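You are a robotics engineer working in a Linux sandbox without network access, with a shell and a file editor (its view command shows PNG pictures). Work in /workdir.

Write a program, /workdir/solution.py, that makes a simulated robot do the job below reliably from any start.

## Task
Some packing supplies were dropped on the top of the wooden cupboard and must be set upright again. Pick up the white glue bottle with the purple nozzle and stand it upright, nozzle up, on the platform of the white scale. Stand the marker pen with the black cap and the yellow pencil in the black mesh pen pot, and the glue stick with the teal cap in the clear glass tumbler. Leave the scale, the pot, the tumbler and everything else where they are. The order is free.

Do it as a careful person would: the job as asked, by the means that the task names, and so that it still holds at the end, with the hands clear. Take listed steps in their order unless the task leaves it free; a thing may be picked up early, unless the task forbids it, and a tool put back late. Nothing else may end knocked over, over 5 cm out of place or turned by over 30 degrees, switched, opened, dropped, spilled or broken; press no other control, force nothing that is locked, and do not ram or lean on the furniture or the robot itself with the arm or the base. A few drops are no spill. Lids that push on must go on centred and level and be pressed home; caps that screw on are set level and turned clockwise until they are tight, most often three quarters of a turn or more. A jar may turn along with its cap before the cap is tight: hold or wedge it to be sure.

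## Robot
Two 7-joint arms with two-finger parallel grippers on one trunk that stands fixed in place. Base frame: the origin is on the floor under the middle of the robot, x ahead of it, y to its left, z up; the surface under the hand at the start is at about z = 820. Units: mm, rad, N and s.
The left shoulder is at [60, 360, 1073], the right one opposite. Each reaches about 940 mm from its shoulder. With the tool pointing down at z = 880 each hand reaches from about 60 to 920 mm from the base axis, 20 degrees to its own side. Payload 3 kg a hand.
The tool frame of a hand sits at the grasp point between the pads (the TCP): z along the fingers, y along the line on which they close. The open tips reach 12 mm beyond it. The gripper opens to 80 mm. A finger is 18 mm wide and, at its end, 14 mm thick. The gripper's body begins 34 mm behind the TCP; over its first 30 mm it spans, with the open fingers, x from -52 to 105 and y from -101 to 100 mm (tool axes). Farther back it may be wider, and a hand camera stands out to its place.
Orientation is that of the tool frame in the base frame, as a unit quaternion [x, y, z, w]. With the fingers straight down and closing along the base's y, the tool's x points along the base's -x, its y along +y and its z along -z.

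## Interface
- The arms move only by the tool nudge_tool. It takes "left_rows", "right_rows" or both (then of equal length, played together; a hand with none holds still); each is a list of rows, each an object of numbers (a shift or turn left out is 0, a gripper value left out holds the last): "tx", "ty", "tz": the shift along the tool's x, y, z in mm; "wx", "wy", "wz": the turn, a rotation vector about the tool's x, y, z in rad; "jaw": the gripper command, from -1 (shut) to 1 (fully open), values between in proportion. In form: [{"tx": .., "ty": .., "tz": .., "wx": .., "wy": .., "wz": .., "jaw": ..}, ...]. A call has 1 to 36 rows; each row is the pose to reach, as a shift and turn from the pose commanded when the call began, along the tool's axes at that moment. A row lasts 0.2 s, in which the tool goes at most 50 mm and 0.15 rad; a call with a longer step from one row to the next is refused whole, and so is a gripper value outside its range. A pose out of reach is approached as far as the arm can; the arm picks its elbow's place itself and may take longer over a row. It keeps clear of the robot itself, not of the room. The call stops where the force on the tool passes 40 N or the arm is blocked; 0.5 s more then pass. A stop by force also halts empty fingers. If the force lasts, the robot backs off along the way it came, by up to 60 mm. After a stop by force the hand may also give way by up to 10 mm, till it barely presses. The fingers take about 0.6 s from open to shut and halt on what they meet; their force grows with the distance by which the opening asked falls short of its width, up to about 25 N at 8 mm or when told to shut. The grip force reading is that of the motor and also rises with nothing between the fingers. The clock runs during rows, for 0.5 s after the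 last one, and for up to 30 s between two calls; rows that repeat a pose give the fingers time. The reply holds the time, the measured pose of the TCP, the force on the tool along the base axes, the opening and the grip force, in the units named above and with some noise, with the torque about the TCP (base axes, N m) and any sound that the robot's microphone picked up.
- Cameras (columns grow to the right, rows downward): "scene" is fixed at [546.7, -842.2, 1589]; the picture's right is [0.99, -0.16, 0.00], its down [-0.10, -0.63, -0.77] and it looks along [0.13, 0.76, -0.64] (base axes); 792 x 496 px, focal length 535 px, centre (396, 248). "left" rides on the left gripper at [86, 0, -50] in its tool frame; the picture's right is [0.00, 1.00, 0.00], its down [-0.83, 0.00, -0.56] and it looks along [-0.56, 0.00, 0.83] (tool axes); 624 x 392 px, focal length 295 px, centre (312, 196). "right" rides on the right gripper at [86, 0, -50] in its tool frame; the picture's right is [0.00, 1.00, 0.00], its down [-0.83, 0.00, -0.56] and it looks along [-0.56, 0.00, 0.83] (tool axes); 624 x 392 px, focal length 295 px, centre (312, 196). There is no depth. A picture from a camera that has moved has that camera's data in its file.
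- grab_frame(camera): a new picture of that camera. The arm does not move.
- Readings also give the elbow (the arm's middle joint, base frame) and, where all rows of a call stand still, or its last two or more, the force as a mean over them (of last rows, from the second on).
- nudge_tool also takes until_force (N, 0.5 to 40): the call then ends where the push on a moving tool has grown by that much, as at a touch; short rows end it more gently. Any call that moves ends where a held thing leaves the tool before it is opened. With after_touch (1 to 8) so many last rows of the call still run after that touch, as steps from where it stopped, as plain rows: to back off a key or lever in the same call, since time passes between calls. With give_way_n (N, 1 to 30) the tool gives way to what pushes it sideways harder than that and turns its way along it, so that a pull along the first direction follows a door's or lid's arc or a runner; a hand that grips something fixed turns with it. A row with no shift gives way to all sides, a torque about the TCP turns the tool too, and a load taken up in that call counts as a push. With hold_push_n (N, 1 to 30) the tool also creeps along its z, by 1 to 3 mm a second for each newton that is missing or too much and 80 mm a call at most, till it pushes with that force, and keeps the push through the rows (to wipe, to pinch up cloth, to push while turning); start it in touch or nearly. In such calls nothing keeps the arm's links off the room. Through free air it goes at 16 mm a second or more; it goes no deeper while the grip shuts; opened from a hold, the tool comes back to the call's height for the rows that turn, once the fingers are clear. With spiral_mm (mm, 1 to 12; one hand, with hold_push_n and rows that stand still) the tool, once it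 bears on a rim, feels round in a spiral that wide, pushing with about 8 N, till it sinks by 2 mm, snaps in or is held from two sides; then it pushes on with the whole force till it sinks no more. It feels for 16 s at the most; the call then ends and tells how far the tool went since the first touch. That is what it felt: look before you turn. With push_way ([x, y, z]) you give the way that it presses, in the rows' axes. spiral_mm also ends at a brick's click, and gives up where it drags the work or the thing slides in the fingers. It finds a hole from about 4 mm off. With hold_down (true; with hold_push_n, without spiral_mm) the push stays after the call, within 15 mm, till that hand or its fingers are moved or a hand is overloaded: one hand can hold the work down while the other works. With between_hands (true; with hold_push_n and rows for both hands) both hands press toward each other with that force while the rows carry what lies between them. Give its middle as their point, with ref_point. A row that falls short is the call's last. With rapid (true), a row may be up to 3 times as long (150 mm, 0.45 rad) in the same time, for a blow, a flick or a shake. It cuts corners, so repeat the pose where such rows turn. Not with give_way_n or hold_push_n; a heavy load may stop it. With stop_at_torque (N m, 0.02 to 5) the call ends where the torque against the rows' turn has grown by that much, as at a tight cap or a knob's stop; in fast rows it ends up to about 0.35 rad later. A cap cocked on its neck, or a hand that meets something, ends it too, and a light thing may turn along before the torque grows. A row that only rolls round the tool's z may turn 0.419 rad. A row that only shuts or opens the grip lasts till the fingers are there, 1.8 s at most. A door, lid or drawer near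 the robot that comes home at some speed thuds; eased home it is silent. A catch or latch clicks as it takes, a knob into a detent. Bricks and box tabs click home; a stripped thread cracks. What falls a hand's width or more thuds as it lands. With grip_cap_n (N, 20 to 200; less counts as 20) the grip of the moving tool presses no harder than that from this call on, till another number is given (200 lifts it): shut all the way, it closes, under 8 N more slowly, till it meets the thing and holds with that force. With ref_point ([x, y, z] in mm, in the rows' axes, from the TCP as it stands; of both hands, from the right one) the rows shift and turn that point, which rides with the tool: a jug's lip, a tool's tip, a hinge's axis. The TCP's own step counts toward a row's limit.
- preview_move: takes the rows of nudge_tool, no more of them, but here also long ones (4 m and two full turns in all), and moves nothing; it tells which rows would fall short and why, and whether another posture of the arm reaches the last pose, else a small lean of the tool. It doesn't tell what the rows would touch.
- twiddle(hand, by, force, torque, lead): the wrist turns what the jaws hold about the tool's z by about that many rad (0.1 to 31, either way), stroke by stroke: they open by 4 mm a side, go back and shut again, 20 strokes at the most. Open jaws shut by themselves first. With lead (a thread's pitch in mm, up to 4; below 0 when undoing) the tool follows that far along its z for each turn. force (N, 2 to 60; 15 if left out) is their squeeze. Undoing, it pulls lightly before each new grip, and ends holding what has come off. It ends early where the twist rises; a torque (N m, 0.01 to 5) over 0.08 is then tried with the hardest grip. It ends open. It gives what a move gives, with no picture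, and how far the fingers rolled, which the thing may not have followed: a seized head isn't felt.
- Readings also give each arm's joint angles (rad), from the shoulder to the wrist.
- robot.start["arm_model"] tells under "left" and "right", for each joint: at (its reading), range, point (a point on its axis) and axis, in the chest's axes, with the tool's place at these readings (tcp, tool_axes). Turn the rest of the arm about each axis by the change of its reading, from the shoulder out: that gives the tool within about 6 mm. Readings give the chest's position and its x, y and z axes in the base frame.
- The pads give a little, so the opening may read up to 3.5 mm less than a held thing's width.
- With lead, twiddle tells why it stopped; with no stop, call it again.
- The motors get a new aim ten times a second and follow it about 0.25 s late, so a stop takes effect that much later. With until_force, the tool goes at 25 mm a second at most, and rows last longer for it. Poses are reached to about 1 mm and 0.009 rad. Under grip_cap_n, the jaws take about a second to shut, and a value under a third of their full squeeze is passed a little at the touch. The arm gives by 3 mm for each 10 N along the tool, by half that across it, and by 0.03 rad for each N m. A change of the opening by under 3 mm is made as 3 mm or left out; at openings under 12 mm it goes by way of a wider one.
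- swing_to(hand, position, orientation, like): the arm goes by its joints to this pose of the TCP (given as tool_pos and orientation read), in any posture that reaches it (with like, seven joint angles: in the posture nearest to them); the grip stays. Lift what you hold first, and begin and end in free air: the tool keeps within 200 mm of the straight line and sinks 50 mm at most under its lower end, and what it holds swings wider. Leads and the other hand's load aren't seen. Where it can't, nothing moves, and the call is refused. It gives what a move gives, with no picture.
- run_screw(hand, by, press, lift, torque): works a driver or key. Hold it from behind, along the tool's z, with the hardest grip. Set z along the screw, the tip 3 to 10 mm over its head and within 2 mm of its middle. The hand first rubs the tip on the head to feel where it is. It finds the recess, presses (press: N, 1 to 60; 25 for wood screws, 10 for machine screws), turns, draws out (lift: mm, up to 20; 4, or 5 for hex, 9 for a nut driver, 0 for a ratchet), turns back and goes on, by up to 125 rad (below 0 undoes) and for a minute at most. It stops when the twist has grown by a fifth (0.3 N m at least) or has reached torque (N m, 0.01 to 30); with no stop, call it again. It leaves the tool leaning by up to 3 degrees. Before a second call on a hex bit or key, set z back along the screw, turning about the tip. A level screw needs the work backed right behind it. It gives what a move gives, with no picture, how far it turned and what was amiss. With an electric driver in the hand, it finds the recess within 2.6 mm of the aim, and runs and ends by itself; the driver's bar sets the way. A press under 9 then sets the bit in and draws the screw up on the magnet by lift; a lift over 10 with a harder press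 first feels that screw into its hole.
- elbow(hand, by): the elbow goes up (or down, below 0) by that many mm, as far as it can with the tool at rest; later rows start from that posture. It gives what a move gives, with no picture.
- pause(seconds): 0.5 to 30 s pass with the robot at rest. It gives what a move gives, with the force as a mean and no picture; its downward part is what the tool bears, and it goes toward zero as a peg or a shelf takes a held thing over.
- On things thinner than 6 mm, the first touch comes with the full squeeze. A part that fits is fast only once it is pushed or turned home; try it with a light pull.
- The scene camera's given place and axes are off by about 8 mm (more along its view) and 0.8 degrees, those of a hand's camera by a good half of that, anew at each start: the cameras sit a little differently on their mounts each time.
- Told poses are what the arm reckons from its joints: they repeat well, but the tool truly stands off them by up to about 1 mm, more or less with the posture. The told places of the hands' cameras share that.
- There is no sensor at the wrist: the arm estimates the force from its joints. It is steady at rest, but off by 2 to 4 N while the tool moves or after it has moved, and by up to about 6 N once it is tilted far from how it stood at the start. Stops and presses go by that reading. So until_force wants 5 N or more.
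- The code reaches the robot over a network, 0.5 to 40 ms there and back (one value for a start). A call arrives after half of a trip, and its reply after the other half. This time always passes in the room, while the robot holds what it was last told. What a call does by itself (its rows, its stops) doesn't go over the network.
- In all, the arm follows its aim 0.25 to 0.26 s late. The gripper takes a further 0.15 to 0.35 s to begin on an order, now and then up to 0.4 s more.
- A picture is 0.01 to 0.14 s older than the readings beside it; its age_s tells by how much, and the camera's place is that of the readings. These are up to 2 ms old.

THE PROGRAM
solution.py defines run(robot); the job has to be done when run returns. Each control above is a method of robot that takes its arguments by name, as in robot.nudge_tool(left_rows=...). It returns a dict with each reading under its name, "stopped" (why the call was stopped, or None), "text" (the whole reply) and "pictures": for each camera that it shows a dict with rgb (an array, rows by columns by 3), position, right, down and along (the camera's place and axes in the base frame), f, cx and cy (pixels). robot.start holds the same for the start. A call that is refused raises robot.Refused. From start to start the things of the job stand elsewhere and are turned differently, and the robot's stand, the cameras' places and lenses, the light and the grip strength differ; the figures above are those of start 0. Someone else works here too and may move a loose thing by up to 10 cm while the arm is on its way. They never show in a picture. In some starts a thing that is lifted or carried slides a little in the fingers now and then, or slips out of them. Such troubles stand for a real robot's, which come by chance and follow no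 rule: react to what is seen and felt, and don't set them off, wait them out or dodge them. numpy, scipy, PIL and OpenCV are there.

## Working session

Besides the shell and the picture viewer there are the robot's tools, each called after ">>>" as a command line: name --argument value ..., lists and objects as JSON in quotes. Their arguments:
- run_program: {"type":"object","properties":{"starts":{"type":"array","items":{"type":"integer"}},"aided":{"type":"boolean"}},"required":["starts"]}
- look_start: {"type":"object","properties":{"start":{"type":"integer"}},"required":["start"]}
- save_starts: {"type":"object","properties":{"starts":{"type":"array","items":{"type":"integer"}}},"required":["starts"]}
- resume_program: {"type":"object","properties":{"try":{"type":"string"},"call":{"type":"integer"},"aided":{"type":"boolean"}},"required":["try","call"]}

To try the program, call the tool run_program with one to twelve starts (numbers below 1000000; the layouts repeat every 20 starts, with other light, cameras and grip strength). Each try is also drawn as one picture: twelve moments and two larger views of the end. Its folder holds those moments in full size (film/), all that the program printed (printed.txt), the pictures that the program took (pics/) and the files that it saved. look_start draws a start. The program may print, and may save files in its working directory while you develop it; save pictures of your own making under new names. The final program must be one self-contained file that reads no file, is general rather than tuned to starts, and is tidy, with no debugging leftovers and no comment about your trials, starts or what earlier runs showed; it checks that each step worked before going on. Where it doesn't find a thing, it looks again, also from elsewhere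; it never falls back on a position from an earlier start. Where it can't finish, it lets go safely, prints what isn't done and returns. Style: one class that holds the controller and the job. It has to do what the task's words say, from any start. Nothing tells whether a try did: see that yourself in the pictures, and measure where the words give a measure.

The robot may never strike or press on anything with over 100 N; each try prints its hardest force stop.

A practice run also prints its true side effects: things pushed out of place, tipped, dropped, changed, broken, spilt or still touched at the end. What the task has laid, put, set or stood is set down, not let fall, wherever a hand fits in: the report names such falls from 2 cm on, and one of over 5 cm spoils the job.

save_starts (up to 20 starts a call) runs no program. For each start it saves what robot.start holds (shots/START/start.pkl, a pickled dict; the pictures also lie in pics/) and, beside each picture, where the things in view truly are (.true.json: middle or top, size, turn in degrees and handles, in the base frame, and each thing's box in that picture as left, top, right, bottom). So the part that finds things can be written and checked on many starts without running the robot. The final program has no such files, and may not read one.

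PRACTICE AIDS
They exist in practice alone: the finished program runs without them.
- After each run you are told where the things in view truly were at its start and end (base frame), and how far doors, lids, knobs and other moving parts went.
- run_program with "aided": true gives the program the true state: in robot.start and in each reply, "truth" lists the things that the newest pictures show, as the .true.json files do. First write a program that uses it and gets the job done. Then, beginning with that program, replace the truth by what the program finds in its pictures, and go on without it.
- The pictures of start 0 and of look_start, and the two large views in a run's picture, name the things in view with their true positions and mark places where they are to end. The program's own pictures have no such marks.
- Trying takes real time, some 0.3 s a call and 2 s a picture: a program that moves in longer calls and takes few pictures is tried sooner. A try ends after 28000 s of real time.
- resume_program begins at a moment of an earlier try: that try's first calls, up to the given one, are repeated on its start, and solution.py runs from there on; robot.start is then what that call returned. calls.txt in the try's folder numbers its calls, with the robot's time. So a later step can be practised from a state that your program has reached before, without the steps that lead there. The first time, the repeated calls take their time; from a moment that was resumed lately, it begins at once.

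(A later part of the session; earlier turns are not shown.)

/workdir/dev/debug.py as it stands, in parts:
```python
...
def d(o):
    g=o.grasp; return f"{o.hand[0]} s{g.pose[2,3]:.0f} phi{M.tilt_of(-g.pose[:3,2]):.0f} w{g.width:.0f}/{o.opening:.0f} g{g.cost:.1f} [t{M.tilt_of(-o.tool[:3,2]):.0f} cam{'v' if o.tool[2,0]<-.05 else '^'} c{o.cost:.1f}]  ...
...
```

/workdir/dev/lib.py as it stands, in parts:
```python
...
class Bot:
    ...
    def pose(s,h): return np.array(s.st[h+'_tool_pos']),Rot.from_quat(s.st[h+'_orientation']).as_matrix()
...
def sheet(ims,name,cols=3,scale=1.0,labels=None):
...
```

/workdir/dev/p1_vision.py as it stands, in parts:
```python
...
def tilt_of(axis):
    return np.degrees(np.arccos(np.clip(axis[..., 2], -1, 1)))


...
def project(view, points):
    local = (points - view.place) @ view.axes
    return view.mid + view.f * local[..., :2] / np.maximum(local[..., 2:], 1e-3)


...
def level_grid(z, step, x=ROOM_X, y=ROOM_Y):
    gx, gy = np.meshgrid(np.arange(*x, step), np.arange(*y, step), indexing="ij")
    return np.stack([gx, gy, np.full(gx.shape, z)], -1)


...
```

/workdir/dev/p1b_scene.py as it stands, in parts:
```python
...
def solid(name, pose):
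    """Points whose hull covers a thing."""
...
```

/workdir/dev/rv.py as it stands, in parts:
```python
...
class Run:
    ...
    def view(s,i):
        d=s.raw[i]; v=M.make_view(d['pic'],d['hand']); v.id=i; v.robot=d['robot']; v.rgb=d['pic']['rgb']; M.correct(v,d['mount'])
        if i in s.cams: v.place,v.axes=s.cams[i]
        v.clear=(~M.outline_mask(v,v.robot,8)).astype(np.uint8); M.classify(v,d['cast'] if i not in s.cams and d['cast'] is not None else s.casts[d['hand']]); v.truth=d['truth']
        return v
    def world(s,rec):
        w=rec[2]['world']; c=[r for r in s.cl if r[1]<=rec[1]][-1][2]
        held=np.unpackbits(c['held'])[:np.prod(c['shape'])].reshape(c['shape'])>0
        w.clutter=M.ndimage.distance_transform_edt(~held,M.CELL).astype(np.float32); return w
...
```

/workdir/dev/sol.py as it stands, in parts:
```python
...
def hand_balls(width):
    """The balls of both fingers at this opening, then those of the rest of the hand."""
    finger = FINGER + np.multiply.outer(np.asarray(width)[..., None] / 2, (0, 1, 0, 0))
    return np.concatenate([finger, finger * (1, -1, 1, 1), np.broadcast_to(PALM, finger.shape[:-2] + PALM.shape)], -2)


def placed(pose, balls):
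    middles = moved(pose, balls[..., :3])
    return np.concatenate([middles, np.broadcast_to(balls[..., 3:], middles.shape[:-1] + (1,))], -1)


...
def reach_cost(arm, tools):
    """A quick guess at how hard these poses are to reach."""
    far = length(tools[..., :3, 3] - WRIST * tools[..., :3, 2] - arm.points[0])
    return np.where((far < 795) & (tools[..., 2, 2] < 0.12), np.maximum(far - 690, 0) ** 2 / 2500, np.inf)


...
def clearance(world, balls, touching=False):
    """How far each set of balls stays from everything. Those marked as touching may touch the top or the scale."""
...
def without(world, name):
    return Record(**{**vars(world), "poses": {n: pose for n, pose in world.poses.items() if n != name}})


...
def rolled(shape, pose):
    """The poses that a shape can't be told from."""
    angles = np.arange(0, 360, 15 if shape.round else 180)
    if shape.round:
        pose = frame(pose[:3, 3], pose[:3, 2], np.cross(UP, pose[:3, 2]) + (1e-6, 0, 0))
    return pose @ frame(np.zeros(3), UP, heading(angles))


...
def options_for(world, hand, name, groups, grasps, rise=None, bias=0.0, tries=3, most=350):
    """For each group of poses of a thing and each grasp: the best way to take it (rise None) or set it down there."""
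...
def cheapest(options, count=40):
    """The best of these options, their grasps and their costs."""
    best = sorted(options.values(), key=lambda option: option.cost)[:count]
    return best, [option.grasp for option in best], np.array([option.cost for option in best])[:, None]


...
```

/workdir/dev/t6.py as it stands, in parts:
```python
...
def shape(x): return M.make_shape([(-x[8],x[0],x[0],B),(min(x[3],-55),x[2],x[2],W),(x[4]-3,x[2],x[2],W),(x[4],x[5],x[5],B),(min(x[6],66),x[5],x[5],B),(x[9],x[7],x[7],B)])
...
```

```bash
cd /workdir/dev && cat debug.py; cat rv.py; cat t3.py; cat t7.py; cat data.py; cat common.py
```

```text
"""dev wrapper: logs steps (vs truth when aided) to log.txt, views to views.pkl"""
import time,pickle,traceback,numpy as np,sol as M
from scipy.spatial.transform import Rotation as Rot
np.set_printoptions(precision=1,suppress=True,linewidth=220)
NAMES={'glue stick':'glue stick','glue bottle':'craft glue bottle','marker':'marker pen','pencil':'pencil','scale':'kitchen scale','pen pot':'pen pot','tumbler':'tumbler'}
def d(o):
    g=o.grasp; return f"{o.hand[0]} s{g.pose[2,3]:.0f} phi{M.tilt_of(-g.pose[:3,2]):.0f} w{g.width:.0f}/{o.opening:.0f} g{g.cost:.1f} [t{M.tilt_of(-o.tool[:3,2]):.0f} cam{'v' if o.tool[2,0]<-.05 else '^'} c{o.cost:.1f}] @{o.thing[:3,3]}"
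class Spy:
    def __init__(s,robot,log):
        s.r=robot; s.start=robot.start; s.Refused=robot.Refused; s.log=log; s.n=0; s.truth={}; s.t=0; s.fresh=set(); s.pic=None; s.J=None; s.rel=None
        s.note(robot.start)
    def note(s,r):
        s.fresh=set()
        for t in r.get('truth') or []:
            o=s.truth.get(t['name']); s.truth[t['name']]=t; s.fresh.add(t['name'])
            if o and 'centre' in t and 'centre' in o and s.J:
                dd=np.array(t['centre'])-o['centre']; h=s.J.held and NAMES[s.J.held.name]==t['name']
                if not h and (np.abs(dd).max()>1.5 or abs(t.get('tilt',0)-o.get('tilt',0))>2) and 'card' not in t['name']: s.log(f"   TRUE {t['name']} moved {dd} to {t['centre']} tilt {t.get('tilt')}")
                if h:
                    hand=s.J.held.hand
                    if hand+'_tool_pos' in r:
                        rel=Rot.from_quat(r[hand+'_orientation']).inv().apply(np.array(t['centre'])-r[hand+'_tool_pos'])
                        if s.rel is None or np.abs(rel-s.rel).max()>2.5: s.log(f"   INHAND {rel} w{r[hand+'_width']} g{r[hand+'_grip_force']} z{t['centre'][2]}"); s.rel=rel
        if s.J and not s.J.held: s.rel=None
        s.t=r.get('t',s.t)
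    def __getattr__(s,name):
        def f(**k):
            s.n+=1; r=getattr(s.r,name)(**k); s.note(r)
            if name=='grab_frame': s.pic=r['pictures'][k['camera']]
            h=k.get('hand') or ('left' if 'left_rows' in k else 'right')
            if r.get('stopped'): s.log(f"   stop[{name}] {r['stopped'][24:200]} F{r[h+'_contact_force']} z{r[h+'_tool_pos'][2]}")
            for l in r['text'].split('\n'):
                if any(w in l for w in('short','sound','heard','out of reach','microphone')): s.log('   TEXT '+l[:160])
            if name=='swing_to':
                e=np.abs(np.array(r[h+'_joint angles'])-k['like']).max()
                if e>0.15: s.log(f'   swing posture off {e:.2f}')
            return r
        return f
def run(robot,body=None):
    f=open('log.txt','w'); t0=time.time(); store=open('views.pkl','wb'); count=[0]
    def log(x): f.write(f'{spy.n:3d} {spy.t:4.0f}s {x}\n'); f.flush()
    spy=Spy(robot,log); J=M.Job(spy); J.log=log; J.spy=spy; spy.J=J
    def wrap(obj,name,after=None,before=None):
        g=getattr(obj,name)
        def w(*a,**k):
            if before: before(*a,**k)
            t=time.time(); r=g(*a,**k)
            if after: after(r,time.time()-t,*a,**k)
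            return r
        setattr(obj,name,w)
    def err(name,P):
        t=spy.truth.get(NAMES[name])
        if not t: return ''
        return f" err{P[:3,3][:3 if name in M.SHAPES else 2]-t['centre'][:3 if name in M.SHAPES else 2]} tt{t['tilt']}"
    def mv(r,dt,pic,hand):
        r.id=count[0]; count[0]+=1; r.pic=pic
    wrap(M,'make_view',mv)
    def sn(r,dt,*h):
        for v in r:
            pickle.dump(('view',v.id,dict(pic=v.pic,hand=v.hand,robot=v.robot,mount=J.mounts[v.hand],cast=J.casts.get(v.hand),truth=dict(spy.truth),n=spy.n)),store)
        store.flush()
    wrap(J,'snap',sn)
    def light(): return M.Record(**{k:(dict(v) if k in('poses','postures') else v) for k,v in vars(J.world).items() if k!='clutter'})
    def fd(r,dt,world,name,views,x,y):
        ids=[v.id for v in views]; P,q=r
        log(f" find {name} v{ids if len(ids)<5 else len(ids)} q{q:.2f} {P[:3,3]} t{M.tilt_of(P[:3,2]):.0f}{err(name,P)} ({dt:.1f}s)")
        pickle.dump(('find',spy.n,dict(world=light(),name=name,ids=ids,x=x,y=y,result=r,held=J.held and (J.held.name,J.held_pose()))),store)
    wrap(M,'find',fd)
    pre={}
    def cg0(views): pre['p']=J.held_pose(); pickle.dump(('grip',spy.n,dict(held=J.held,tool=J.tool(J.held.hand),ids=[v.id for v in views])),store)
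    def cg(r,dt,views):
        P=J.held_pose(); a=np.degrees(np.arccos(np.clip(P[:3,2]@pre['p'][:3,2],-1,1)))
        q=M.fit(M.SHAPES[J.held.name],P,views,M.loose(1e-3,1e-5),(3,))[1]
        log(f" grip v{[v.id for v in views]} ok={r} q{q:.2f} moved{(P-pre['p'])[:3,3]} {a:.1f}deg tilt{M.tilt_of(P[:3,2]):.0f}{err(J.held.name,P)} w{J.width(J.held.hand)} ({dt:.1f}s)")
    wrap(J,'check_grip',cg,cg0)
    def pm(r,dt,world,name):
        log(f"PLAN {name}: "+('NONE' if r is None else f"{d(r.take)} -> {'HOME' if r.home else 'stage'} {d(r.put)}")+f' ({dt:.1f}s)')
        pickle.dump(('plan',spy.n,dict(world=light(),name=name)),store)
    wrap(M,'plan_move',pm)
    wrap(J,'plan_put',lambda r,dt,*a: log(f" put {'HOME' if r[0] else 'stage'} {d(r[1])} ({dt:.1f}s)"))
    def rt(r,dt,world,hand,goal,load,carrying,spread):
        if r is None or len(r)>2 or dt>1.5: log(f"  route {hand} {r and len(r)} ({dt:.1f}s)")
        if r is None: pickle.dump(('route',spy.n,dict(world=light(),other=world.other,args=(hand,goal,load,carrying,spread))),store)
    wrap(M,'route',rt)
    wrap(J,'aim',lambda r,dt,hand,wish,t: None if r else log(f'  aim {hand} failed {np.array(wish)}'))
    wrap(J,'take',lambda r,dt,name,o: log(f' take -> {r} w{J.width(o.hand)} F{J.readings[o.hand+"_contact_force"]}'))
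    wrap(J,'lower',lambda r,dt,home,o: log(f' lower -> {r} dz{J.tool(o.hand)[2,3]-o.tool[2,3]:.1f}'))
    wrap(J,'review',None,lambda: log('REVIEW'))
    wrap(J,'learn_room',lambda r,dt: log(f'room z{J.world.z:.1f} {np.array(J.world.x)} {np.array(J.world.y)} ({dt:.0f}s)'))
    def lc(r,dt,views): pickle.dump(('clutter',spy.n,dict(world=light(),held=np.packbits(J.world.clutter==0),shape=J.world.clutter.shape,cams={v.id:(v.place,v.axes) for v in J.scans},casts=J.casts)),store)
    wrap(J,'learn_clutter',lc)
    wrap(J,'back_off',None,lambda: log('BACK OFF '+traceback.format_exc().strip().split('\n')[-1][:150]))
    try: (body or M.Job.run)(J)
    except Exception: log(traceback.format_exc()); print('CRASH',traceback.format_exc()[-300:])
    log(f'end real {time.time()-t0:.0f}s'); store.close()
"""load a run's records: R=load('007_start1'); R.view(id) ; draw overlays"""
import pickle,sys,glob,numpy as np,cv2,sol as M
from lib import sheet
from scipy.spatial.transform import Rotation as Rot
np.set_printoptions(precision=1,suppress=True,linewidth=200)
NAMES={'glue stick':'glue stick','glue bottle':'craft glue bottle','marker':'marker pen','pencil':'pencil','scale':'kitchen scale','pen pot':'pen pot','tumbler':'tumbler'}
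class Run:
    def __init__(s,name):
        d=glob.glob('/workdir/runs/'+name+'*')[0]; f=open(d+'/views.pkl','rb'); s.recs=[]; s.raw={}
        while True:
            try: r=pickle.load(f)
            except EOFError: break
            if r[0]=='view': s.raw[r[1]]=r[2]
            else: s.recs.append(r)
        c=[r for r in s.recs if r[0]=='clutter']
        s.cams=c[-1][2]['cams'] if c else {}; s.casts=c[-1][2]['casts'] if c else None; s.cl=c
    def view(s,i):
        d=s.raw[i]; v=M.make_view(d['pic'],d['hand']); v.id=i; v.robot=d['robot']; v.rgb=d['pic']['rgb']; M.correct(v,d['mount'])
        if i in s.cams: v.place,v.axes=s.cams[i]
        v.clear=(~M.outline_mask(v,v.robot,8)).astype(np.uint8); M.classify(v,d['cast'] if i not in s.cams and d['cast'] is not None else s.casts[d['hand']]); v.truth=d['truth']
        return v
    def world(s,rec):
        w=rec[2]['world']; c=[r for r in s.cl if r[1]<=rec[1]][-1][2]
        held=np.unpackbits(c['held'])[:np.prod(c['shape'])].reshape(c['shape'])>0
        w.clutter=M.ndimage.distance_transform_edt(~held,M.CELL).astype(np.float32); return w
    def finds(s,name=None): return [r for r in s.recs if r[0]=='find' and name in(None,r[2]['name'])]
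def draw(v,items,zoom=1,crop=None):
    im=v.rgb.copy(); im[v.clear==0]=im[v.clear==0]*0.6+np.array([60,0,0]); im=cv2.resize(im,None,fx=zoom,fy=zoom,interpolation=cv2.INTER_CUBIC)
    for name,P,col in items:
        pts=M.edge_points(M.SHAPES[name],P,v)[0] if name in M.SHAPES else M.solid(name,P)
        for p in M.project(v,pts):
            if np.abs(p).max()<3000: cv2.circle(im,tuple(np.rint((p+.5)*zoom-.5).astype(int)),1,col,-1)
    return im
if __name__=='__main__':
    R=Run(sys.argv[1]); ids=[int(a) for a in sys.argv[2].split(',')]; ims=[]
    for i in ids:
        v=R.view(i); it=[(r[2]['name'],r[2]['result'][0],(0,255,0)) for r in R.finds() if i in r[2]['ids'] and len(r[2]['ids'])<5]
        it+=[(r[2]['held'].name,r[2]['tool']@np.linalg.inv(r[2]['held'].grasp.pose),(255,255,0)) for r in R.recs if r[0]=='grip' and i in r[2]['ids']]
        ims.append(draw(v,it))
    sheet(ims,'a',2 if len(ims)<5 else 3,1.0 if len(ims)<5 else .85,ids)
import sys,time,sol as M,lib,common,os
from data import *
from scipy import ndimage
np.set_printoptions(precision=1,suppress=True,linewidth=220)
def world(s):
    f=f'/workdir/dev/world_{s}.pkl'
    if not os.path.exists(f):
        V,T,z,m=views(s,M); x,y=M.find_top(V,z); W=M.Record(z=z,x=x,y=y,poses={},other=None)
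        p,sc=M.find_scale(V,z,x,y); W.poses['scale']=p; known=[]
        for n,sh in M.SHAPES.items():
            c,a=true_pose(T[NAMES[n]]); P=M.frame(c,a,np.cross([0,1e-3,1],a))
            if n!='pencil': P=M.resting(sh,P,z)
            else: P[2,3]=z+3.8
            W.poses[n]=P; known.append(M.moved(P,sh.points.reshape(-1,3)))
        for n,c in M.CUPS.items():
            W.poses[n]=M.frame(np.r_[T[n]['centre'][:2],z],M.UP,[1,0,0])
            ring=M.heading(np.arange(0,360,15))*41+np.r_[T[n]['centre'][:2],z]; known.append(np.r_[ring,ring+[0,0,98]])
        known.append(M.moved(p,np.stack(M.combinations([-111,111],[-86,86],[0,19]),-1)))
        for v in V: v.known=M.outline_mask(v,known,3).astype(np.uint8)
        H=M.carve(V,W); o=np.array(T['kitchen scale']['centre'])-[696,250,829]
        g=M.level_grid(z,M.CELL); H[(g[...,0]<720+o[0])&(g[...,1]>300+o[1])]=False   # stand-in for the side view
        W.clutter=(ndimage.distance_transform_edt(~H)*M.CELL).astype(np.float32); pickle.dump(W,open(f,'wb'))
    W=pickle.load(open(f,'rb')); st=common.load(s)
    W.arms={h:M.make_arm(st['arm_model'][h],np.array(st['chest position']),np.eye(4)) for h in M.HANDS}
    W.postures={h:np.array(st[h+'_joint angles']) for h in M.HANDS}
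    return W
def d(o):
    g=o.grasp; return f"s{g.pose[2,3]:.0f} phi{M.tilt_of(-g.pose[:3,2]):.0f} w{g.width:.0f}/{o.opening:.0f} g{g.cost:.1f}"
def e(o): return f"[t{M.tilt_of(-o.tool[:3,2]):.0f} cam{'v' if o.tool[2,0]<-.05 else '^'} c{o.cost:.1f}]"
if __name__=='__main__':
  for s in map(int,sys.argv[1:]):
    W=world(s)
    for n in (['glue bottle','glue stick'] if s in(10,11,12) else ['glue stick','glue bottle'])+['marker','pencil']:
        line=f'{s:2d} {n[-6:]:6}'; t=time.time()
        for k in range(3):
            p=M.plan_move(W,n)
            if p is None: line+=' NONE'; break
            take,home,put=p.take,p.home,p.put; line+=f" | {take.hand[0]} {d(take)} {e(take)}->{e(put)}"+('' if home else f' @{put.thing[:2,3].astype(int)} z{put.thing[2,2]:.0f}')
            W.poses[n]=put.thing
            if home: break
        print(line,f'{time.time()-t:.0f}s',flush=True)
from t3 import *
ims=[]
for a in sys.argv[1:]:
    s,n=a.split(':'); s=int(s); W=world(s); n=[k for k in M.SHAPES if n in k][0]; c=W.poses[n][:3,3]
    V,T,z,m=views(s,M)
    v=min([v for v in V if v.clear[tuple(np.clip(M.project(v,c)[::-1],0,[391,623]).astype(int))] and np.all(np.abs(M.project(v,c)-v.mid)<[230,140])],key=lambda v:np.linalg.norm(v.place-c))
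    ims.append(v.rgb.copy())
    g=M.level_grid(z,1.0,(c[0]-196,c[0]+196),(c[1]-250,c[1]+250)); H=W.clutter==0; h=(H*(np.arange(H.shape[2])+1)).max(2)*M.CELL
    hh=ndimage.map_coordinates(h,[(g[...,0]-M.ROOM_X[0])/M.CELL,(g[...,1]-M.ROOM_Y[0])/M.CELL],order=0)
    im=cv2.applyColorMap(np.uint8(np.sqrt(hh/440)*255),cv2.COLORMAP_TURBO)[...,::-1].copy(); im[hh==0]=0; im[g[...,0]>W.x[1]+4]=90
    for k,P in W.poses.items(): cv2.polylines(im,[cv2.convexHull(np.int32(M.solid(k,P)[:,1::-1]-g[0,0,1::-1]))],True,(255,255,255))
    for k,t in [(k,t) for k,t in T.items() if 'centre' in t]:
        p=(np.array(t['centre'])[1::-1]-g[0,0,1::-1]).astype(int)
        if (p>0).all() and (p<[500,392]).all(): cv2.circle(im,tuple(p),2,(255,0,0),-1); cv2.putText(im,k[:10],tuple(p),0,.4,(255,255,255))
    ims.append(im[::-1,::-1] if 0 else im)
lib.sheet(ims,'a',2,1.0)
import pickle,glob,os,numpy as np,cv2
from scipy.spatial.transform import Rotation as Rot
NAMES={'glue stick':'glue stick','glue bottle':'craft glue bottle','marker':'marker pen','pencil':'pencil'}
def survey(s):
    f=glob.glob(f'/workdir/runs/00[56]_start{s%20+20}/log.pkl')[0]
    L=pickle.load(open(f,'rb'))
    T={t['name']:t for p in L for t in p['truth']+p['truth0']}
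    return L,T
def views(s,M):
    L,T=survey(s); V=[M.make_view(p,p['cam']) for p in L]
    m,z,P=pickle.load(open(f'/workdir/dev/cache_{s}.pkl','rb'))
    for v,p,l in zip(V,P,L):
        v.place,v.axes=p; v.rgb=l['rgb']; v.st=l['st']
        P=np.eye(4); P[:3,3]=v.st[v.hand+'_tool_pos']; P[:3,:3]=Rot.from_quat(v.st[v.hand+'_orientation']).as_matrix()
        B=M.placed(P,M.hand_balls(80.)); n=len(M.FINGER)
        v.clear[M.outline_mask(v,[M.skin(B[:n]),M.skin(B[n:2*n])],11)]=0
    for h in M.HANDS:
        mine=[v for v in V if v.hand==h]; c=M.colour_cast(mine,z)
        for v in mine: M.classify(v,c)
    return V,T,z,m
def true_pose(t):
    """centre, axis (toward cap/nozzle/eraser)"""
    c=np.array(t['centre'],float); y=np.radians(t['yaw']); k=np.radians(t['tilt']); n=t['name']
    if 'bottle' in n:
        a=np.array([-np.sin(y)*np.sin(k),np.cos(y)*np.sin(k),np.cos(k)])
        if a[1]<0: a[:2]*=-1
    elif 'stick' in n: a=np.array([0,0,1.])
    else: a=np.array([np.cos(y),np.sin(y),0])*(-1 if n=='pencil' else 1)
    return c,a
import pickle, json, numpy as np, cv2, glob
def load(s):
    return pickle.load(open(f'/workdir/shots/{s}/start.pkl','rb'))
def truth(s):
    out={}
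    for c in ('scene','left','right'):
        for t in json.load(open(f'/workdir/shots/{s}/pics/000_{c}.true.json'))['things']:
            out.setdefault(t['name'],t)
    return out
```

```bash
cd /workdir; ls; ls runs; ls shots | head -50 | tr '\n' ' '; cut -c1-220 runs/009_start16/log.txt | head -120
```

```text
dev
pics
runs
shots
solution.py
start0
view
002_start0
003_start0
004_start0
005_start20
005_start21
005_start22
005_start23
005_start24
005_start25
005_start26
005_start27
005_start28
005_start29
006_start30
006_start31
006_start32
006_start33
006_start34
006_start35
006_start36
006_start37
006_start38
006_start39
007_start1
008_start1
008_start16
009_start1
009_start16
0 1 10 11 12 13 14 15 16 17 18 19 2 3 4 5 6 7 8 9  24   19s room z820.3 [536. 990.] [-796.  696.] (6s)
 42   53s room z820.8 [536. 992.] [-798.  694.] (8s)
 42   53s  find pen pot v17 q0.52 [ 779.8 -475.5  820.8] t0 err[-0.2 -0.5] tt0 (3.0s)
 42   53s  find tumbler v17 q0.66 [ 627.2 -543.   820.8] t0 err[ 0.2 -1. ] tt0 (3.5s)
 42   53s  find scale v17 q0.90 [693.5  49.5 820.8] t0 err[-2.5 -0.5] tt0 (1.2s)
 42   53s  find glue stick v17 q0.73 [963.2 286.4 869.3] t0 err[-1.8 -1.6  1.3] tt0 (7.8s)
 42   53s  find glue bottle v17 q0.85 [ 717.8 -559.1  841.8] t90 err[-0.2 -0.1  0.8] tt90 (9.5s)
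 42   53s  find marker v17 q0.85 [640.7 347.2 829.8] t90 err[-1.3 -0.8  0.8] tt0 (8.7s)
 42   53s  find pencil v17 q0.81 [ 718.4 -210.4  824.6] t90 err[ 1.4 -0.4  0.6] tt1 (8.0s)
 42   53s PLAN glue stick: NONE (1.9s)
 54   95s   aim left failed [ 903.2  546.4 1089.3]
 54   95s PLAN glue stick: NONE (1.9s)
 54   95s PLAN glue bottle: NONE (2.5s)
 69  122s PLAN glue bottle: NONE (2.0s)
 69  122s PLAN marker: l s-30 phi90 w18/44 g0.5 [t0 cam^ c2.7] @[640.7 347.2 829.8] -> stage l s-30 phi90 w18/44 g0.5 [t0 cam^ c16.5] @[ 646.  -120.   829.8] (2.4s)
 75  144s  find marker v[26] q0.81 [640.3 346.7 829.8] t90 err[-1.7 -1.3  0.8] tt0 (0.9s)
 79  149s  find marker v[26, 27] q0.80 [640.3 346.5 829.8] t90 err[-1.7 -1.5  0.8] tt0 (0.7s)
 83  154s    INHAND [-31.9  -0.8   5.4] w15.9 g23.3 z964.0
 85  158s  grip v[28] ok=True q0.59 moved[-1.  -2.1  7.4] 5.1deg tilt85 err[-2.7 -3.6  7.9] tt0 w15.9 (0.2s)
 85  158s  take -> True w15.9 F[-1.3, -1.3, -1.6]
 85  158s BACK OFF RuntimeError: there is no way to set the marker down
 87  170s    stop[nudge_tool] hand): the force on the tool changed by as much as was asked; the commanded pose now lies on the row's line, as far along as the tool got F[0.6, 0.4, -0.5] z835.0
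 92  178s  find marker v[29] q0.86 [641.1 346.6 829.8] t90 err[-0.9 -1.4  0.8] tt0 (0.9s)
 92  178s PLAN marker: l s-30 phi90 w18/44 g0.5 [t0 cam^ c2.7] @[641.1 346.6 829.8] -> stage l s-30 phi90 w18/44 g0.5 [t0 cam^ c16.4] @[ 646.  -120.   829.8] (3.7s)
 96  188s  find marker v[30] q0.80 [640.2 346.3 829.8] t90 err[-1.8 -1.7  0.8] tt0 (0.9s)
100  193s  find marker v[30, 31] q0.80 [640.3 346.1 829.8] t90 err[-1.7 -1.9  0.8] tt0 (0.7s)
104  198s    INHAND [-31.3  -1.1  46.9] w0.0 g18.4 z829.0
104  199s    stop[nudge_tool] and): the held thing left the tool; the commanded pose is now the measured one F[-0.5, -1.2, -0.7] z875.8
104  199s BACK OFF RuntimeError: the marker slipped out of the fingers
109  207s  find marker v[32] q0.86 [640.9 345.8 829.8] t90 err[-1.1 -1.2  0.8] tt0 (0.5s)
109  207s PLAN marker: l s-30 phi90 w18/44 g0.5 [t0 cam^ c2.6] @[640.9 345.8 829.8] -> stage l s-30 phi90 w18/44 g0.5 [t0 cam^ c16.4] @[ 646.  -120.   829.8] (3.1s)
113  217s  find marker v[33] q0.80 [640.1 345.5 829.8] t90 err[-1.9 -1.5  0.8] tt0 (0.9s)
117  222s  find marker v[33, 34] q0.79 [640.2 345.2 829.8] t90 err[-1.8 -1.8  0.8] tt0 (0.9s)
121  227s    INHAND [-32.6  -0.8   6. ] w16.2 g23.3 z964.0
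123  231s  grip v[35] ok=True q0.64 moved[-1.4 -3.1 15.4] 13.7deg tilt76 err[-3.3 -5.2 17. ] tt0 w16.2 (0.1s)
123  231s  take -> True w16.2 F[-1.8, -0.6, -0.6]
123  231s BACK OFF RuntimeError: there is no way to set the marker down
125  243s    stop[nudge_tool] hand): the force on the tool changed by as much as was asked; the commanded pose now lies on the row's line, as far along as the tool got F[-0.6, 0.1, -0.6] z835.2
130  250s  find marker v[36] q0.85 [640.7 346.3 829.8] t90 err[-1.3 -0.7  0.8] tt0 (0.8s)
130  250s PLAN marker: l s-30 phi90 w18/44 g0.5 [t0 cam^ c2.7] @[640.7 346.3 829.8] -> stage l s-30 phi90 w18/44 g0.5 [t0 cam^ c16.4] @[ 646.  -120.   829.8] (4.1s)
134  262s  find marker v[37] q0.81 [640.  346.2 829.8] t90 err[-2.  -0.8  0.8] tt0 (0.5s)
138  266s  find marker v[37, 38] q0.79 [640.2 345.8 829.8] t90 err[-1.8 -1.2  0.8] tt0 (0.7s)
142  270s    INHAND [-32.2  -1.    5.9] w15.9 g23.0 z964.0
144  275s  grip v[39] ok=True q0.63 moved[-1.1 -2.3 10.2] 8.5deg tilt81 err[-2.3 -3.3 11. ] tt1 w15.9 (0.2s)
144  275s  take -> True w15.9 F[-0.6, 0.2, -0.9]
144  275s BACK OFF RuntimeError: there is no way to set the marker down
146  286s    stop[nudge_tool] hand): the force on the tool changed by as much as was asked; the commanded pose now lies on the row's line, as far along as the tool got F[0.7, 0.6, 0.8] z834.5
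151  294s  find marker v[40] q0.86 [640.9 345.4 829.8] t90 err[-1.1 -1.6  0.8] tt0 (0.9s)
151  294s PLAN marker: l s-30 phi90 w18/44 g0.5 [t0 cam^ c2.6] @[640.9 345.4 829.8] -> stage l s-30 phi90 w18/44 g0.5 [t0 cam^ c16.4] @[ 646.  -120.   829.8] (3.4s)
155  305s  find marker v[41] q0.80 [640.3 345.6 829.8] t90 err[-1.7 -1.4  0.8] tt0 (1.1s)
159  310s  find marker v[41, 42] q0.80 [640.3 345.3 829.8] t90 err[-1.7 -1.7  0.8] tt0 (0.8s)
163  315s    INHAND [-31.3  -1.3   6. ] w15.9 g23.6 z963.0
165  319s  grip v[43] ok=True q0.69 moved[-1.1 -2.5  9.9] 9.0deg tilt81 err[-2.9 -3.1 11. ] tt1 w15.9 (0.2s)
165  319s  take -> True w15.9 F[-1.4, 0.0, -0.8]
165  319s BACK OFF RuntimeError: there is no way to set the marker down
167  331s    stop[nudge_tool] hand): the force on the tool changed by as much as was asked; the commanded pose now lies on the row's line, as far along as the tool got F[-1.6, 0.1, -1.5] z835.1
172  338s  find marker v[44] q0.85 [642.4 345.1 829.8] t90 err[-0.6 -0.9  0.8] tt0 (0.8s)
172  338s PLAN marker: l s-30 phi90 w18/44 g0.5 [t0 cam^ c2.7] @[642.4 345.1 829.8] -> stage l s-30 phi90 w18/44 g0.5 [t0 cam^ c16.4] @[ 646.  -120.   829.8] (3.7s)
176  349s  find marker v[45] q0.80 [641.4 344.6 829.8] t90 err[-1.6 -1.4  0.8] tt0 (0.9s)
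180  354s  find marker v[45, 46] q0.79 [641.6 344.4 829.8] t90 err[-1.4 -1.6  0.8] tt0 (0.7s)
184  358s    INHAND [-32.2  -0.9   6.1] w15.9 g22.9 z963.0
186  363s  grip v[47] ok=True q0.63 moved[-0.8 -1.8  9.9] 8.9deg tilt81 err[-2.8 -3.4 11.3] tt0 w15.9 (0.2s)
186  363s  take -> True w15.9 F[0.4, -1.0, 0.0]
186  363s BACK OFF RuntimeError: there is no way to set the marker down
188  365s    INHAND [-30.2  -1.4 207.2] w0.0 g18.3 z829.0
188  366s    stop[nudge_tool] and): the held thing left the tool; the commanded pose is now the measured one F[-0.3, 0.7, 0.3] z1036.3
188  366s    TEXT heard: thud
191  370s  find marker v[48] q0.86 [640.6 342.5 829.8] t90 err[-1.4 -0.5  0.8] tt0 (0.6s)
191  370s PLAN marker: l s-30 phi90 w18/44 g0.5 [t0 cam^ c2.6] @[640.6 342.5 829.8] -> stage l s-30 phi90 w18/44 g0.5 [t0 cam^ c16.3] @[ 646.  -120.   829.8] (2.7s)
195  380s  find marker v[49] q0.80 [639.9 342.1 829.8] t90 err[-2.1 -0.9  0.8] tt0 (0.6s)
199  384s  find marker v[49, 50] q0.79 [639.9 342.  829.8] t90 err[-2.1 -1.   0.8] tt0 (0.6s)
203  389s    INHAND [-31.5  -1.    6.1] w15.9 g23.2 z963.0
205  394s  grip v[51] ok=True q0.65 moved[-0.8 -1.8 10.5] 9.7deg tilt81 err[-2.6 -2.7 11. ] tt1 w15.9 (0.2s)
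205  394s  take -> True w15.9 F[0.3, -0.8, -0.2]
205  394s BACK OFF RuntimeError: there is no way to set the marker down
206  394s    INHAND [-34.1  -1.3 175.3] w0.0 g17.7 z829.0
206  395s    stop[nudge_tool] and): the held thing left the tool; the commanded pose is now the measured one F[-0.4, 1.1, -0.9] z1004.5
206  395s    TEXT heard: thud
209  399s  find marker v[52] q0.85 [640.9 343.8 829.8] t90 err[-1.1 -1.2  0.8] tt0 (0.8s)
209  399s PLAN marker: l s-30 phi90 w18/44 g0.5 [t0 cam^ c2.6] @[640.9 343.8 829.8] -> stage l s-30 phi90 w18/44 g0.5 [t0 cam^ c16.3] @[ 646.  -120.   829.8] (2.5s)
213  409s  find marker v[53] q0.80 [640.4 343.5 829.8] t90 err[-1.6 -1.5  0.8] tt0 (0.8s)
217  413s  find marker v[53, 54] q0.80 [640.4 343.4 829.8] t90 err[-1.6 -1.6  0.8] tt0 (0.9s)
221  418s    INHAND [-32.3  -0.9   5. ] w16.2 g22.6 z965.0
223  422s  grip v[55] ok=True q0.62 moved[-1.  -2.2  9.2] 7.8deg tilt82 err[-3.  -3.4 10. ] tt1 w16.2 (0.1s)
223  422s  take -> True w16.2 F[-0.4, 0.7, -0.3]
223  422s BACK OFF RuntimeError: there is no way to set the marker down
225  434s    stop[nudge_tool] hand): the force on the tool changed by as much as was asked; the commanded pose now lies on the row's line, as far along as the tool got F[-1.6, 0.5, 1.6] z834.6
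230  441s  find marker v[56] q0.85 [641.4 343.4 829.8] t90 err[-1.6 -0.6  0.8] tt0 (0.9s)
230  441s PLAN marker: l s-30 phi90 w18/44 g0.5 [t0 cam^ c2.6] @[641.4 343.4 829.8] -> stage l s-30 phi90 w18/44 g0.5 [t0 cam^ c16.3] @[ 646.  -120.   829.8] (3.9s)
234  452s  find marker v[57] q0.80 [640.8 342.8 829.8] t90 err[-2.2 -1.2  0.8] tt0 (0.9s)
238  457s  find marker v[57, 58] q0.79 [640.8 342.7 829.8] t90 err[-2.2 -1.3  0.8] tt0 (0.8s)
242  462s    INHAND [-32.4  -1.2   5.8] w15.9 g23.1 z964.0
244  467s  grip v[59] ok=False q0.51 moved[0. 0. 0.] 0.0deg tilt90 err[-1.9 -1.6  0.6] tt0 w15.9 (0.2s)
244  467s  take -> True w15.9 F[-2.5, 1.1, 0.4]
244  467s  put stage l s-30 phi90 w18/44 g0.5 [t0 cam^ c3.2] @[ 646.  -120.   829.8] (0.1s)
249  474s  grip v[60, 61] ok=True q0.60 moved[ 0.3 -3.3 -1.1] 0.6deg tilt90 err[ 1.4 -1.4 -0.2] tt0 w15.9 (0.2s)
249  474s  put stage l s-33 phi90 w18/44 g0.0 [t1 cam^ c2.3] @[ 646.  -120.   829.8] (0.0s)
251  475s    INHAND [-31.6  -1.9   9.6] w15.9 g23.2 z835.0
252  478s    INHAND [-32.7  -1.8   6.5] w15.9 g23.3 z830.0
255  482s  grip v[62, 63] ok=True q0.68 moved[-1.5  1.4  0.4] 1.4deg tilt90 err[0.3 0.7 0.8] tt0 w15.9 (0.2s)
255  482s  lower -> True dz0.5
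260  488s  find marker v[64, 65] q0.80 [ 644.8 -119.3  829.8] t90 err[ 0.8 -1.3 -0.2] tt1 (0.9s)
260  488s PLAN marker: r s56 phi57 w18/44 g0.6 [t33 cam^ c4.1] @[ 644.8 -119.3  829.8] -> HOME r s56 phi57 w18/44 g0.6 [t49 camv c10.1] @[ 781.2 -473.   891.8] (2.8s)
265  500s  find marker v[66] q0.89 [ 645.1 -119.3  829.8] t90 err[ 1.1 -1.3 -0.2] tt1 (0.9s)
269  504s  find marker v[66, 67] q0.88 [ 645.1 -119.2  829.8] t90 err[ 1.1 -1.2 -0.2] tt1 (0.6s)
273  509s    INHAND [43.6 -1.2 38.1] w19.4 g23.2 z965.0
275  513s  grip v[68] ok=True q0.70 moved[ 0.4  0.5 -2.6] 1.0deg tilt89 err[ 1.6 -0.9 -2.6] tt1 w19.4 (0.2s)
275  513s  take -> True w19.4 F[-1.3, 1.3, -4.9]
275  513s  put HOME r s57 phi56 w18/44 g0.0 [t48 camv c5.9] @[ 781.2 -473.   891.8] (0.3s)
282  526s  grip v[69, 70] ok=True q0.64 moved[-0.7 -2.5 -0.9] 2.7deg tilt11 err[-0.1 -0.1  0.2] tt81 w19.4 (0.3s)
282  526s  find pen pot v[69, 70] q0.33 [ 778.5 -474.2  820.8] t0 err[-1.5  0.8] tt0 (0.1s)
282  526s  put HOME r s57 phi59 w18/44 g0.0 [t51 camv c5.2] @[ 779.9 -471.7  891.8] (0.2s)
288  536s  grip v[71, 72] ok=True q0.65 moved[-0.4 -0.3 -1.2] 1.1deg tilt9 err[-0.1 -0.5 -1.5] tt83 w19.4 (0.4s)
288  536s  find pen pot v[71, 72] q0.17 [ 773.7 -471.7  820.8] t0 err[-6.3  3.3] tt0 (0.1s)
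288  536s  lower -> True dz-0.0
289  536s    TRUE marker pen moved [ 8. 12. -2.] to [787.0, -459.0, 890.0] tilt 71
293  541s  find marker v[73, 74] q0.75 [ 786.  -459.   890.8] t20 err[-1.  -0.   0.8] tt71 (0.9s)
293  541s PLAN pencil: r s38 phi65 w8/34 g0.0 [t25 cam^ c3.2] @[ 718.4 -210.4  824.6] -> HOME r s38 phi65 w8/34 g0.0 [t57 camv c12.8] @[ 792.9 -488.6  909. ] (1.4s)
300  554s  find pencil v[75] q1.00 [ 717.1 -210.3  824.6] t90 err[ 0.1 -0.3  0.6] tt1 (0.4s)
304  559s  find pencil v[75, 76] q0.99 [ 717.  -210.2  824.6] t90 err[-0.  -0.2  0.6] tt1 (0.9s)
```

```bash
cd /workdir/dev && cat t5.py; cat > t8.py <<'EOF'
"""real clutter map around a thing: t8.py RUN name[:k] ..."""
from rv import *
from scipy import ndimage
def cmap(W,c,T=None):
    g=M.level_grid(W.z,1.0,(c[0]-196,c[0]+196),(c[1]-250,c[1]+250)); H=W.clutter==0
    col=H[...,:int(150/M.CELL)]; h=(col*(np.arange(col.shape[2])+1)).max(2)*M.CELL; hi=H[...,int(150/M.CELL):].any(2)
    at=[(g[...,0]-M.ROOM_X[0])/M.CELL,(g[...,1]-M.ROOM_Y[0])/M.CELL]
    hh=ndimage.map_coordinates(h,at,order=0); hi=ndimage.map_coordinates(hi,at,order=0)
    im=cv2.applyColorMap(np.uint8(hh/150*255),cv2.COLORMAP_TURBO)[...,::-1].copy(); im[hh==0]=0; im[g[...,0]>W.x[1]+4]//=2
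    im[hi&((np.indices(hi.shape).sum(0)%6)==0)]=255
    for k,P in W.poses.items(): cv2.polylines(im,[cv2.convexHull(np.int32(M.solid(k,P)[:,1::-1]-g[0,0,1::-1]))],True,(255,255,255))
    return np.ascontiguousarray(im[::-1,::-1])
if __name__=='__main__':
    R=Run(sys.argv[1]); ims=[]
    for a in sys.argv[2:]:
        rec=[r for r in R.recs if r[0]=='plan' and a.split(':')[0] in r[2]['name']][int(a.split(':')[1])]; W=R.world(rec); c=W.poses[rec[2]['name']][:3,3]
        V=[R.view(i) for i in R.cams]
        V=[v for v in V if np.all(np.abs(M.project(v,c)-v.mid)<[230,140])]; V.sort(key=lambda v:np.linalg.norm(v.place-c))
        ims+=[V[0].rgb,V[1].rgb,cmap(W,c)]
    sheet(ims,'a',3,1.0)
EOF
python t8.py 009_start16 stick:1 bottle:1
```

```text
from t3 import *
import copy
for a in sys.argv[1:]:
    s,n=a.split(':'); W0=world(int(s)); n=[k for k in M.SHAPES if n in k][0]; W=M.without(W0,n); R=[]
    for g in M.GRASPS[n]:
        for P in M.rolled(M.SHAPES[n],W0.poses[n]):
            T=P@g.pose
            if T[2,2]>0.1: continue
            B=M.placed(T,M.hand_balls(min(g.width+14,80))); c=M.clearance(W,B[:,None],M.FINGERS[:,None]); k=c.argmin()
            W2=copy.copy(W); W2.poses={}; c2=M.clearance(W2,B[k][None,None],M.FINGERS[k])[0]
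            r=min(M.reach_cost(W.arms[h],T) for h in M.HANDS)
            if np.isfinite(r): R.append((c[k],f"s{g.pose[2,3]:.0f} phi{M.tilt_of(-g.pose[:3,2]):.0f} w{g.width:.0f} z{T[:3,2]} x{T[:3,0]} ball{M.hand_balls(80.)[k]} {'clutter' if abs(c2-c[k])<1e-6 else 'thing'} r{r:.1f}"))
    print(a)
    for c,t in sorted(R)[::-1][:5]: print('  %.1f'%c,t)
```

View /workdir/view/a.png

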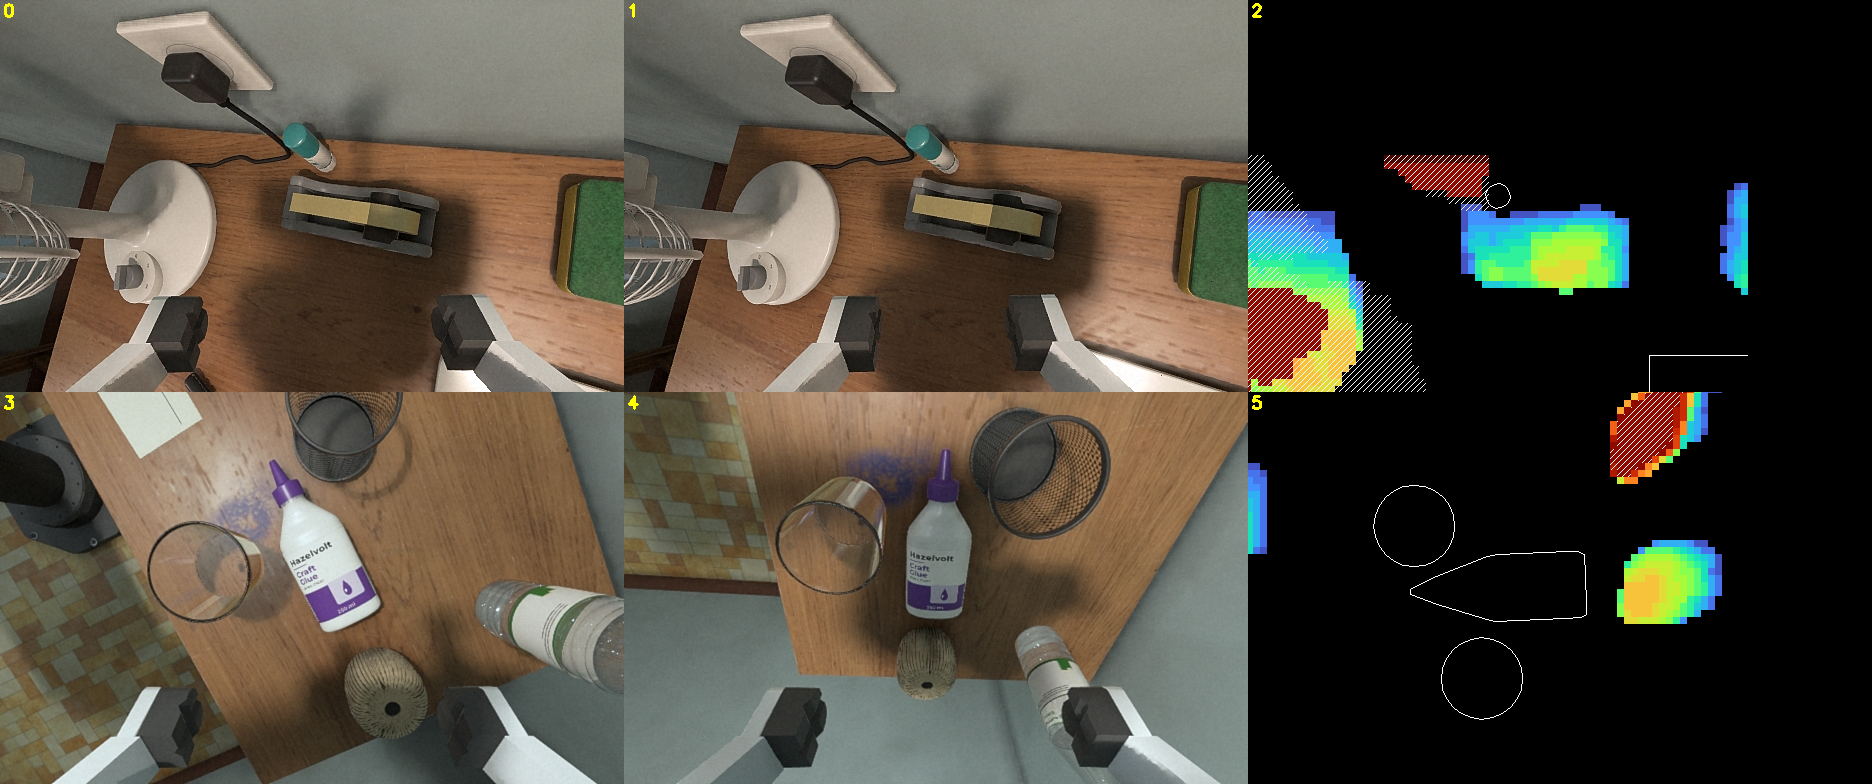

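```bash
cd /workdir/dev && cat > t9.py <<'EOF'
from rv import *
import copy
from debug import d
R=Run(sys.argv[1])
for a in sys.argv[2:]:
    rec=[r for r in R.recs if r[0]=='plan' and a.split(':')[0] in r[2]['name']][int(a.split(':')[1])]; W0=R.world(rec); n=rec[2]['name']; W=M.without(W0,n); out=[]
    for g in M.GRASPS[n]:
        for P in M.rolled(M.SHAPES[n],W0.poses[n]):
            T=P@g.pose
            if T[2,2]>0.1: continue
            B=M.placed(T,M.hand_balls(min(g.width+14,80))); c=M.clearance(W,B[:,None],M.FINGERS[:,None]); k=c.argmin()
            W2=copy.copy(W); W2.poses={}; c2=M.clearance(W2,B[k][None,None],M.FINGERS[k])[0]
            r=min(M.reach_cost(W.arms[h],T) for h in M.HANDS)
            if np.isfinite(r): out.append((c[k],f"s{g.pose[2,3]:.0f} phi{M.tilt_of(-g.pose[:3,2]):.0f} w{g.width:.0f} z{T[:3,2]} x{T[:3,0]} ball{M.hand_balls(80.)[k]} at{B[k,:3]} {'clutter' if abs(c2-c[k])<1e-6 else 'thing'} r{r:.1f}"))
    print(a)
    for c,t in sorted(out)[::-1][:6]: print('  %.1f'%c,t)
    for h in M.HANDS:
        t=M.options_for(W0,h,n,M.rolled(M.SHAPES[n],W0.poses[n])[None],M.GRASPS[n],tries=6)
        for o in M.cheapest(t,4)[0]: print('   take',d(o))
EOF
python t9.py 009_start16 stick:1 bottle:1
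```

```text
stick:1
  0.5 s22 phi45 w24 z[ 0.7 -0.  -0.7] x[-0.7  0.  -0.7] ball[ 91.   0. -65.  24.] at[847.9 286.4 872.9] clutter r1.8
  -2.3 s40 phi45 w24 z[ 0.7  0.2 -0.7] x[-0.7 -0.2 -0.7] ball[-40.   6. -52.  17.] at[948.6 288.7 974.3] clutter r2.3
  -3.9 s33 phi45 w24 z[ 0.7 -0.  -0.7] x[-0.7  0.  -0.7] ball[-40.   6. -52.  17.] at[949.7 292.4 967.3] clutter r1.7
  -4.1 s33 phi45 w24 z[ 0.7  0.2 -0.7] x[-0.7 -0.2 -0.7] ball[ 91.   0. -65.  24.] at[851.8 256.5 883.9] clutter r2.3
  -5.3 s40 phi45 w24 z[ 0.7 -0.  -0.7] x[-0.7  0.  -0.7] ball[-40.   6. -52.  17.] at[949.7 292.4 974.3] clutter r1.7
  -5.8 s5 phi45 w24 z[ 0.7  0.2 -0.7] x[-0.7 -0.2 -0.7] ball[ 91.   0. -65.  24.] at[851.8 256.5 855.9] clutter r2.4
bottle:1
  10.0 s-70 phi77 w65 z[-0.2 -0.2 -1. ] x[-0.1  1.  -0.2] ball[ 91.   0. -65.  24.] at[ 724.5 -525.5  888.2] thing r0.6
  9.7 s-40 phi105 w66 z[-0.   0.3 -1. ] x[-0.   1.   0.3] ball[  0. -78. -56.  25.] at[ 642.3 -616.9  900.3] thing r0.5
  9.7 s-40 phi105 w66 z[-0.   0.3 -1. ] x[-0.   1.   0.3] ball[  0. -78. -56.  25.] at[ 642.3 -616.9  896.3] thing r0.5
  8.8 s-40 phi105 w65 z[ 0.2  0.3 -1. ] x[-0.1  1.   0.3] ball[  0. -78. -56.  25.] at[ 633.3 -617.3  885.9] thing r0.0
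  8.8 s-60 phi90 w65 z[-0.2 -0.  -1. ] x[-0.  1. -0.] ball[-40.  -6. -52.  17.] at[ 725.7 -658.8  896.5] clutter r1.1
  7.6 s-40 phi105 w65 z[-0.2  0.3 -1. ] x[0.  1.  0.3] ball[ -42.   42. -130.   36.] at[ 784.8 -670.5  951.8] clutter r1.8
   take r s-40 phi105 w66/80 g1.8 [t15 cam^ c7.5] @[ 717.8 -559.1  841.8]
   take r s-40 phi105 w66/80 g0.8 [t15 cam^ c7.6] @[ 717.8 -559.1  841.8]
   take r s-60 phi90 w66/80 g2.8 [t0 cam^ c8.7] @[ 717.8 -559.1  841.8]
   take r s-60 phi90 w66/80 g1.8 [t0 cam^ c8.9] @[ 717.8 -559.1  841.8]
```

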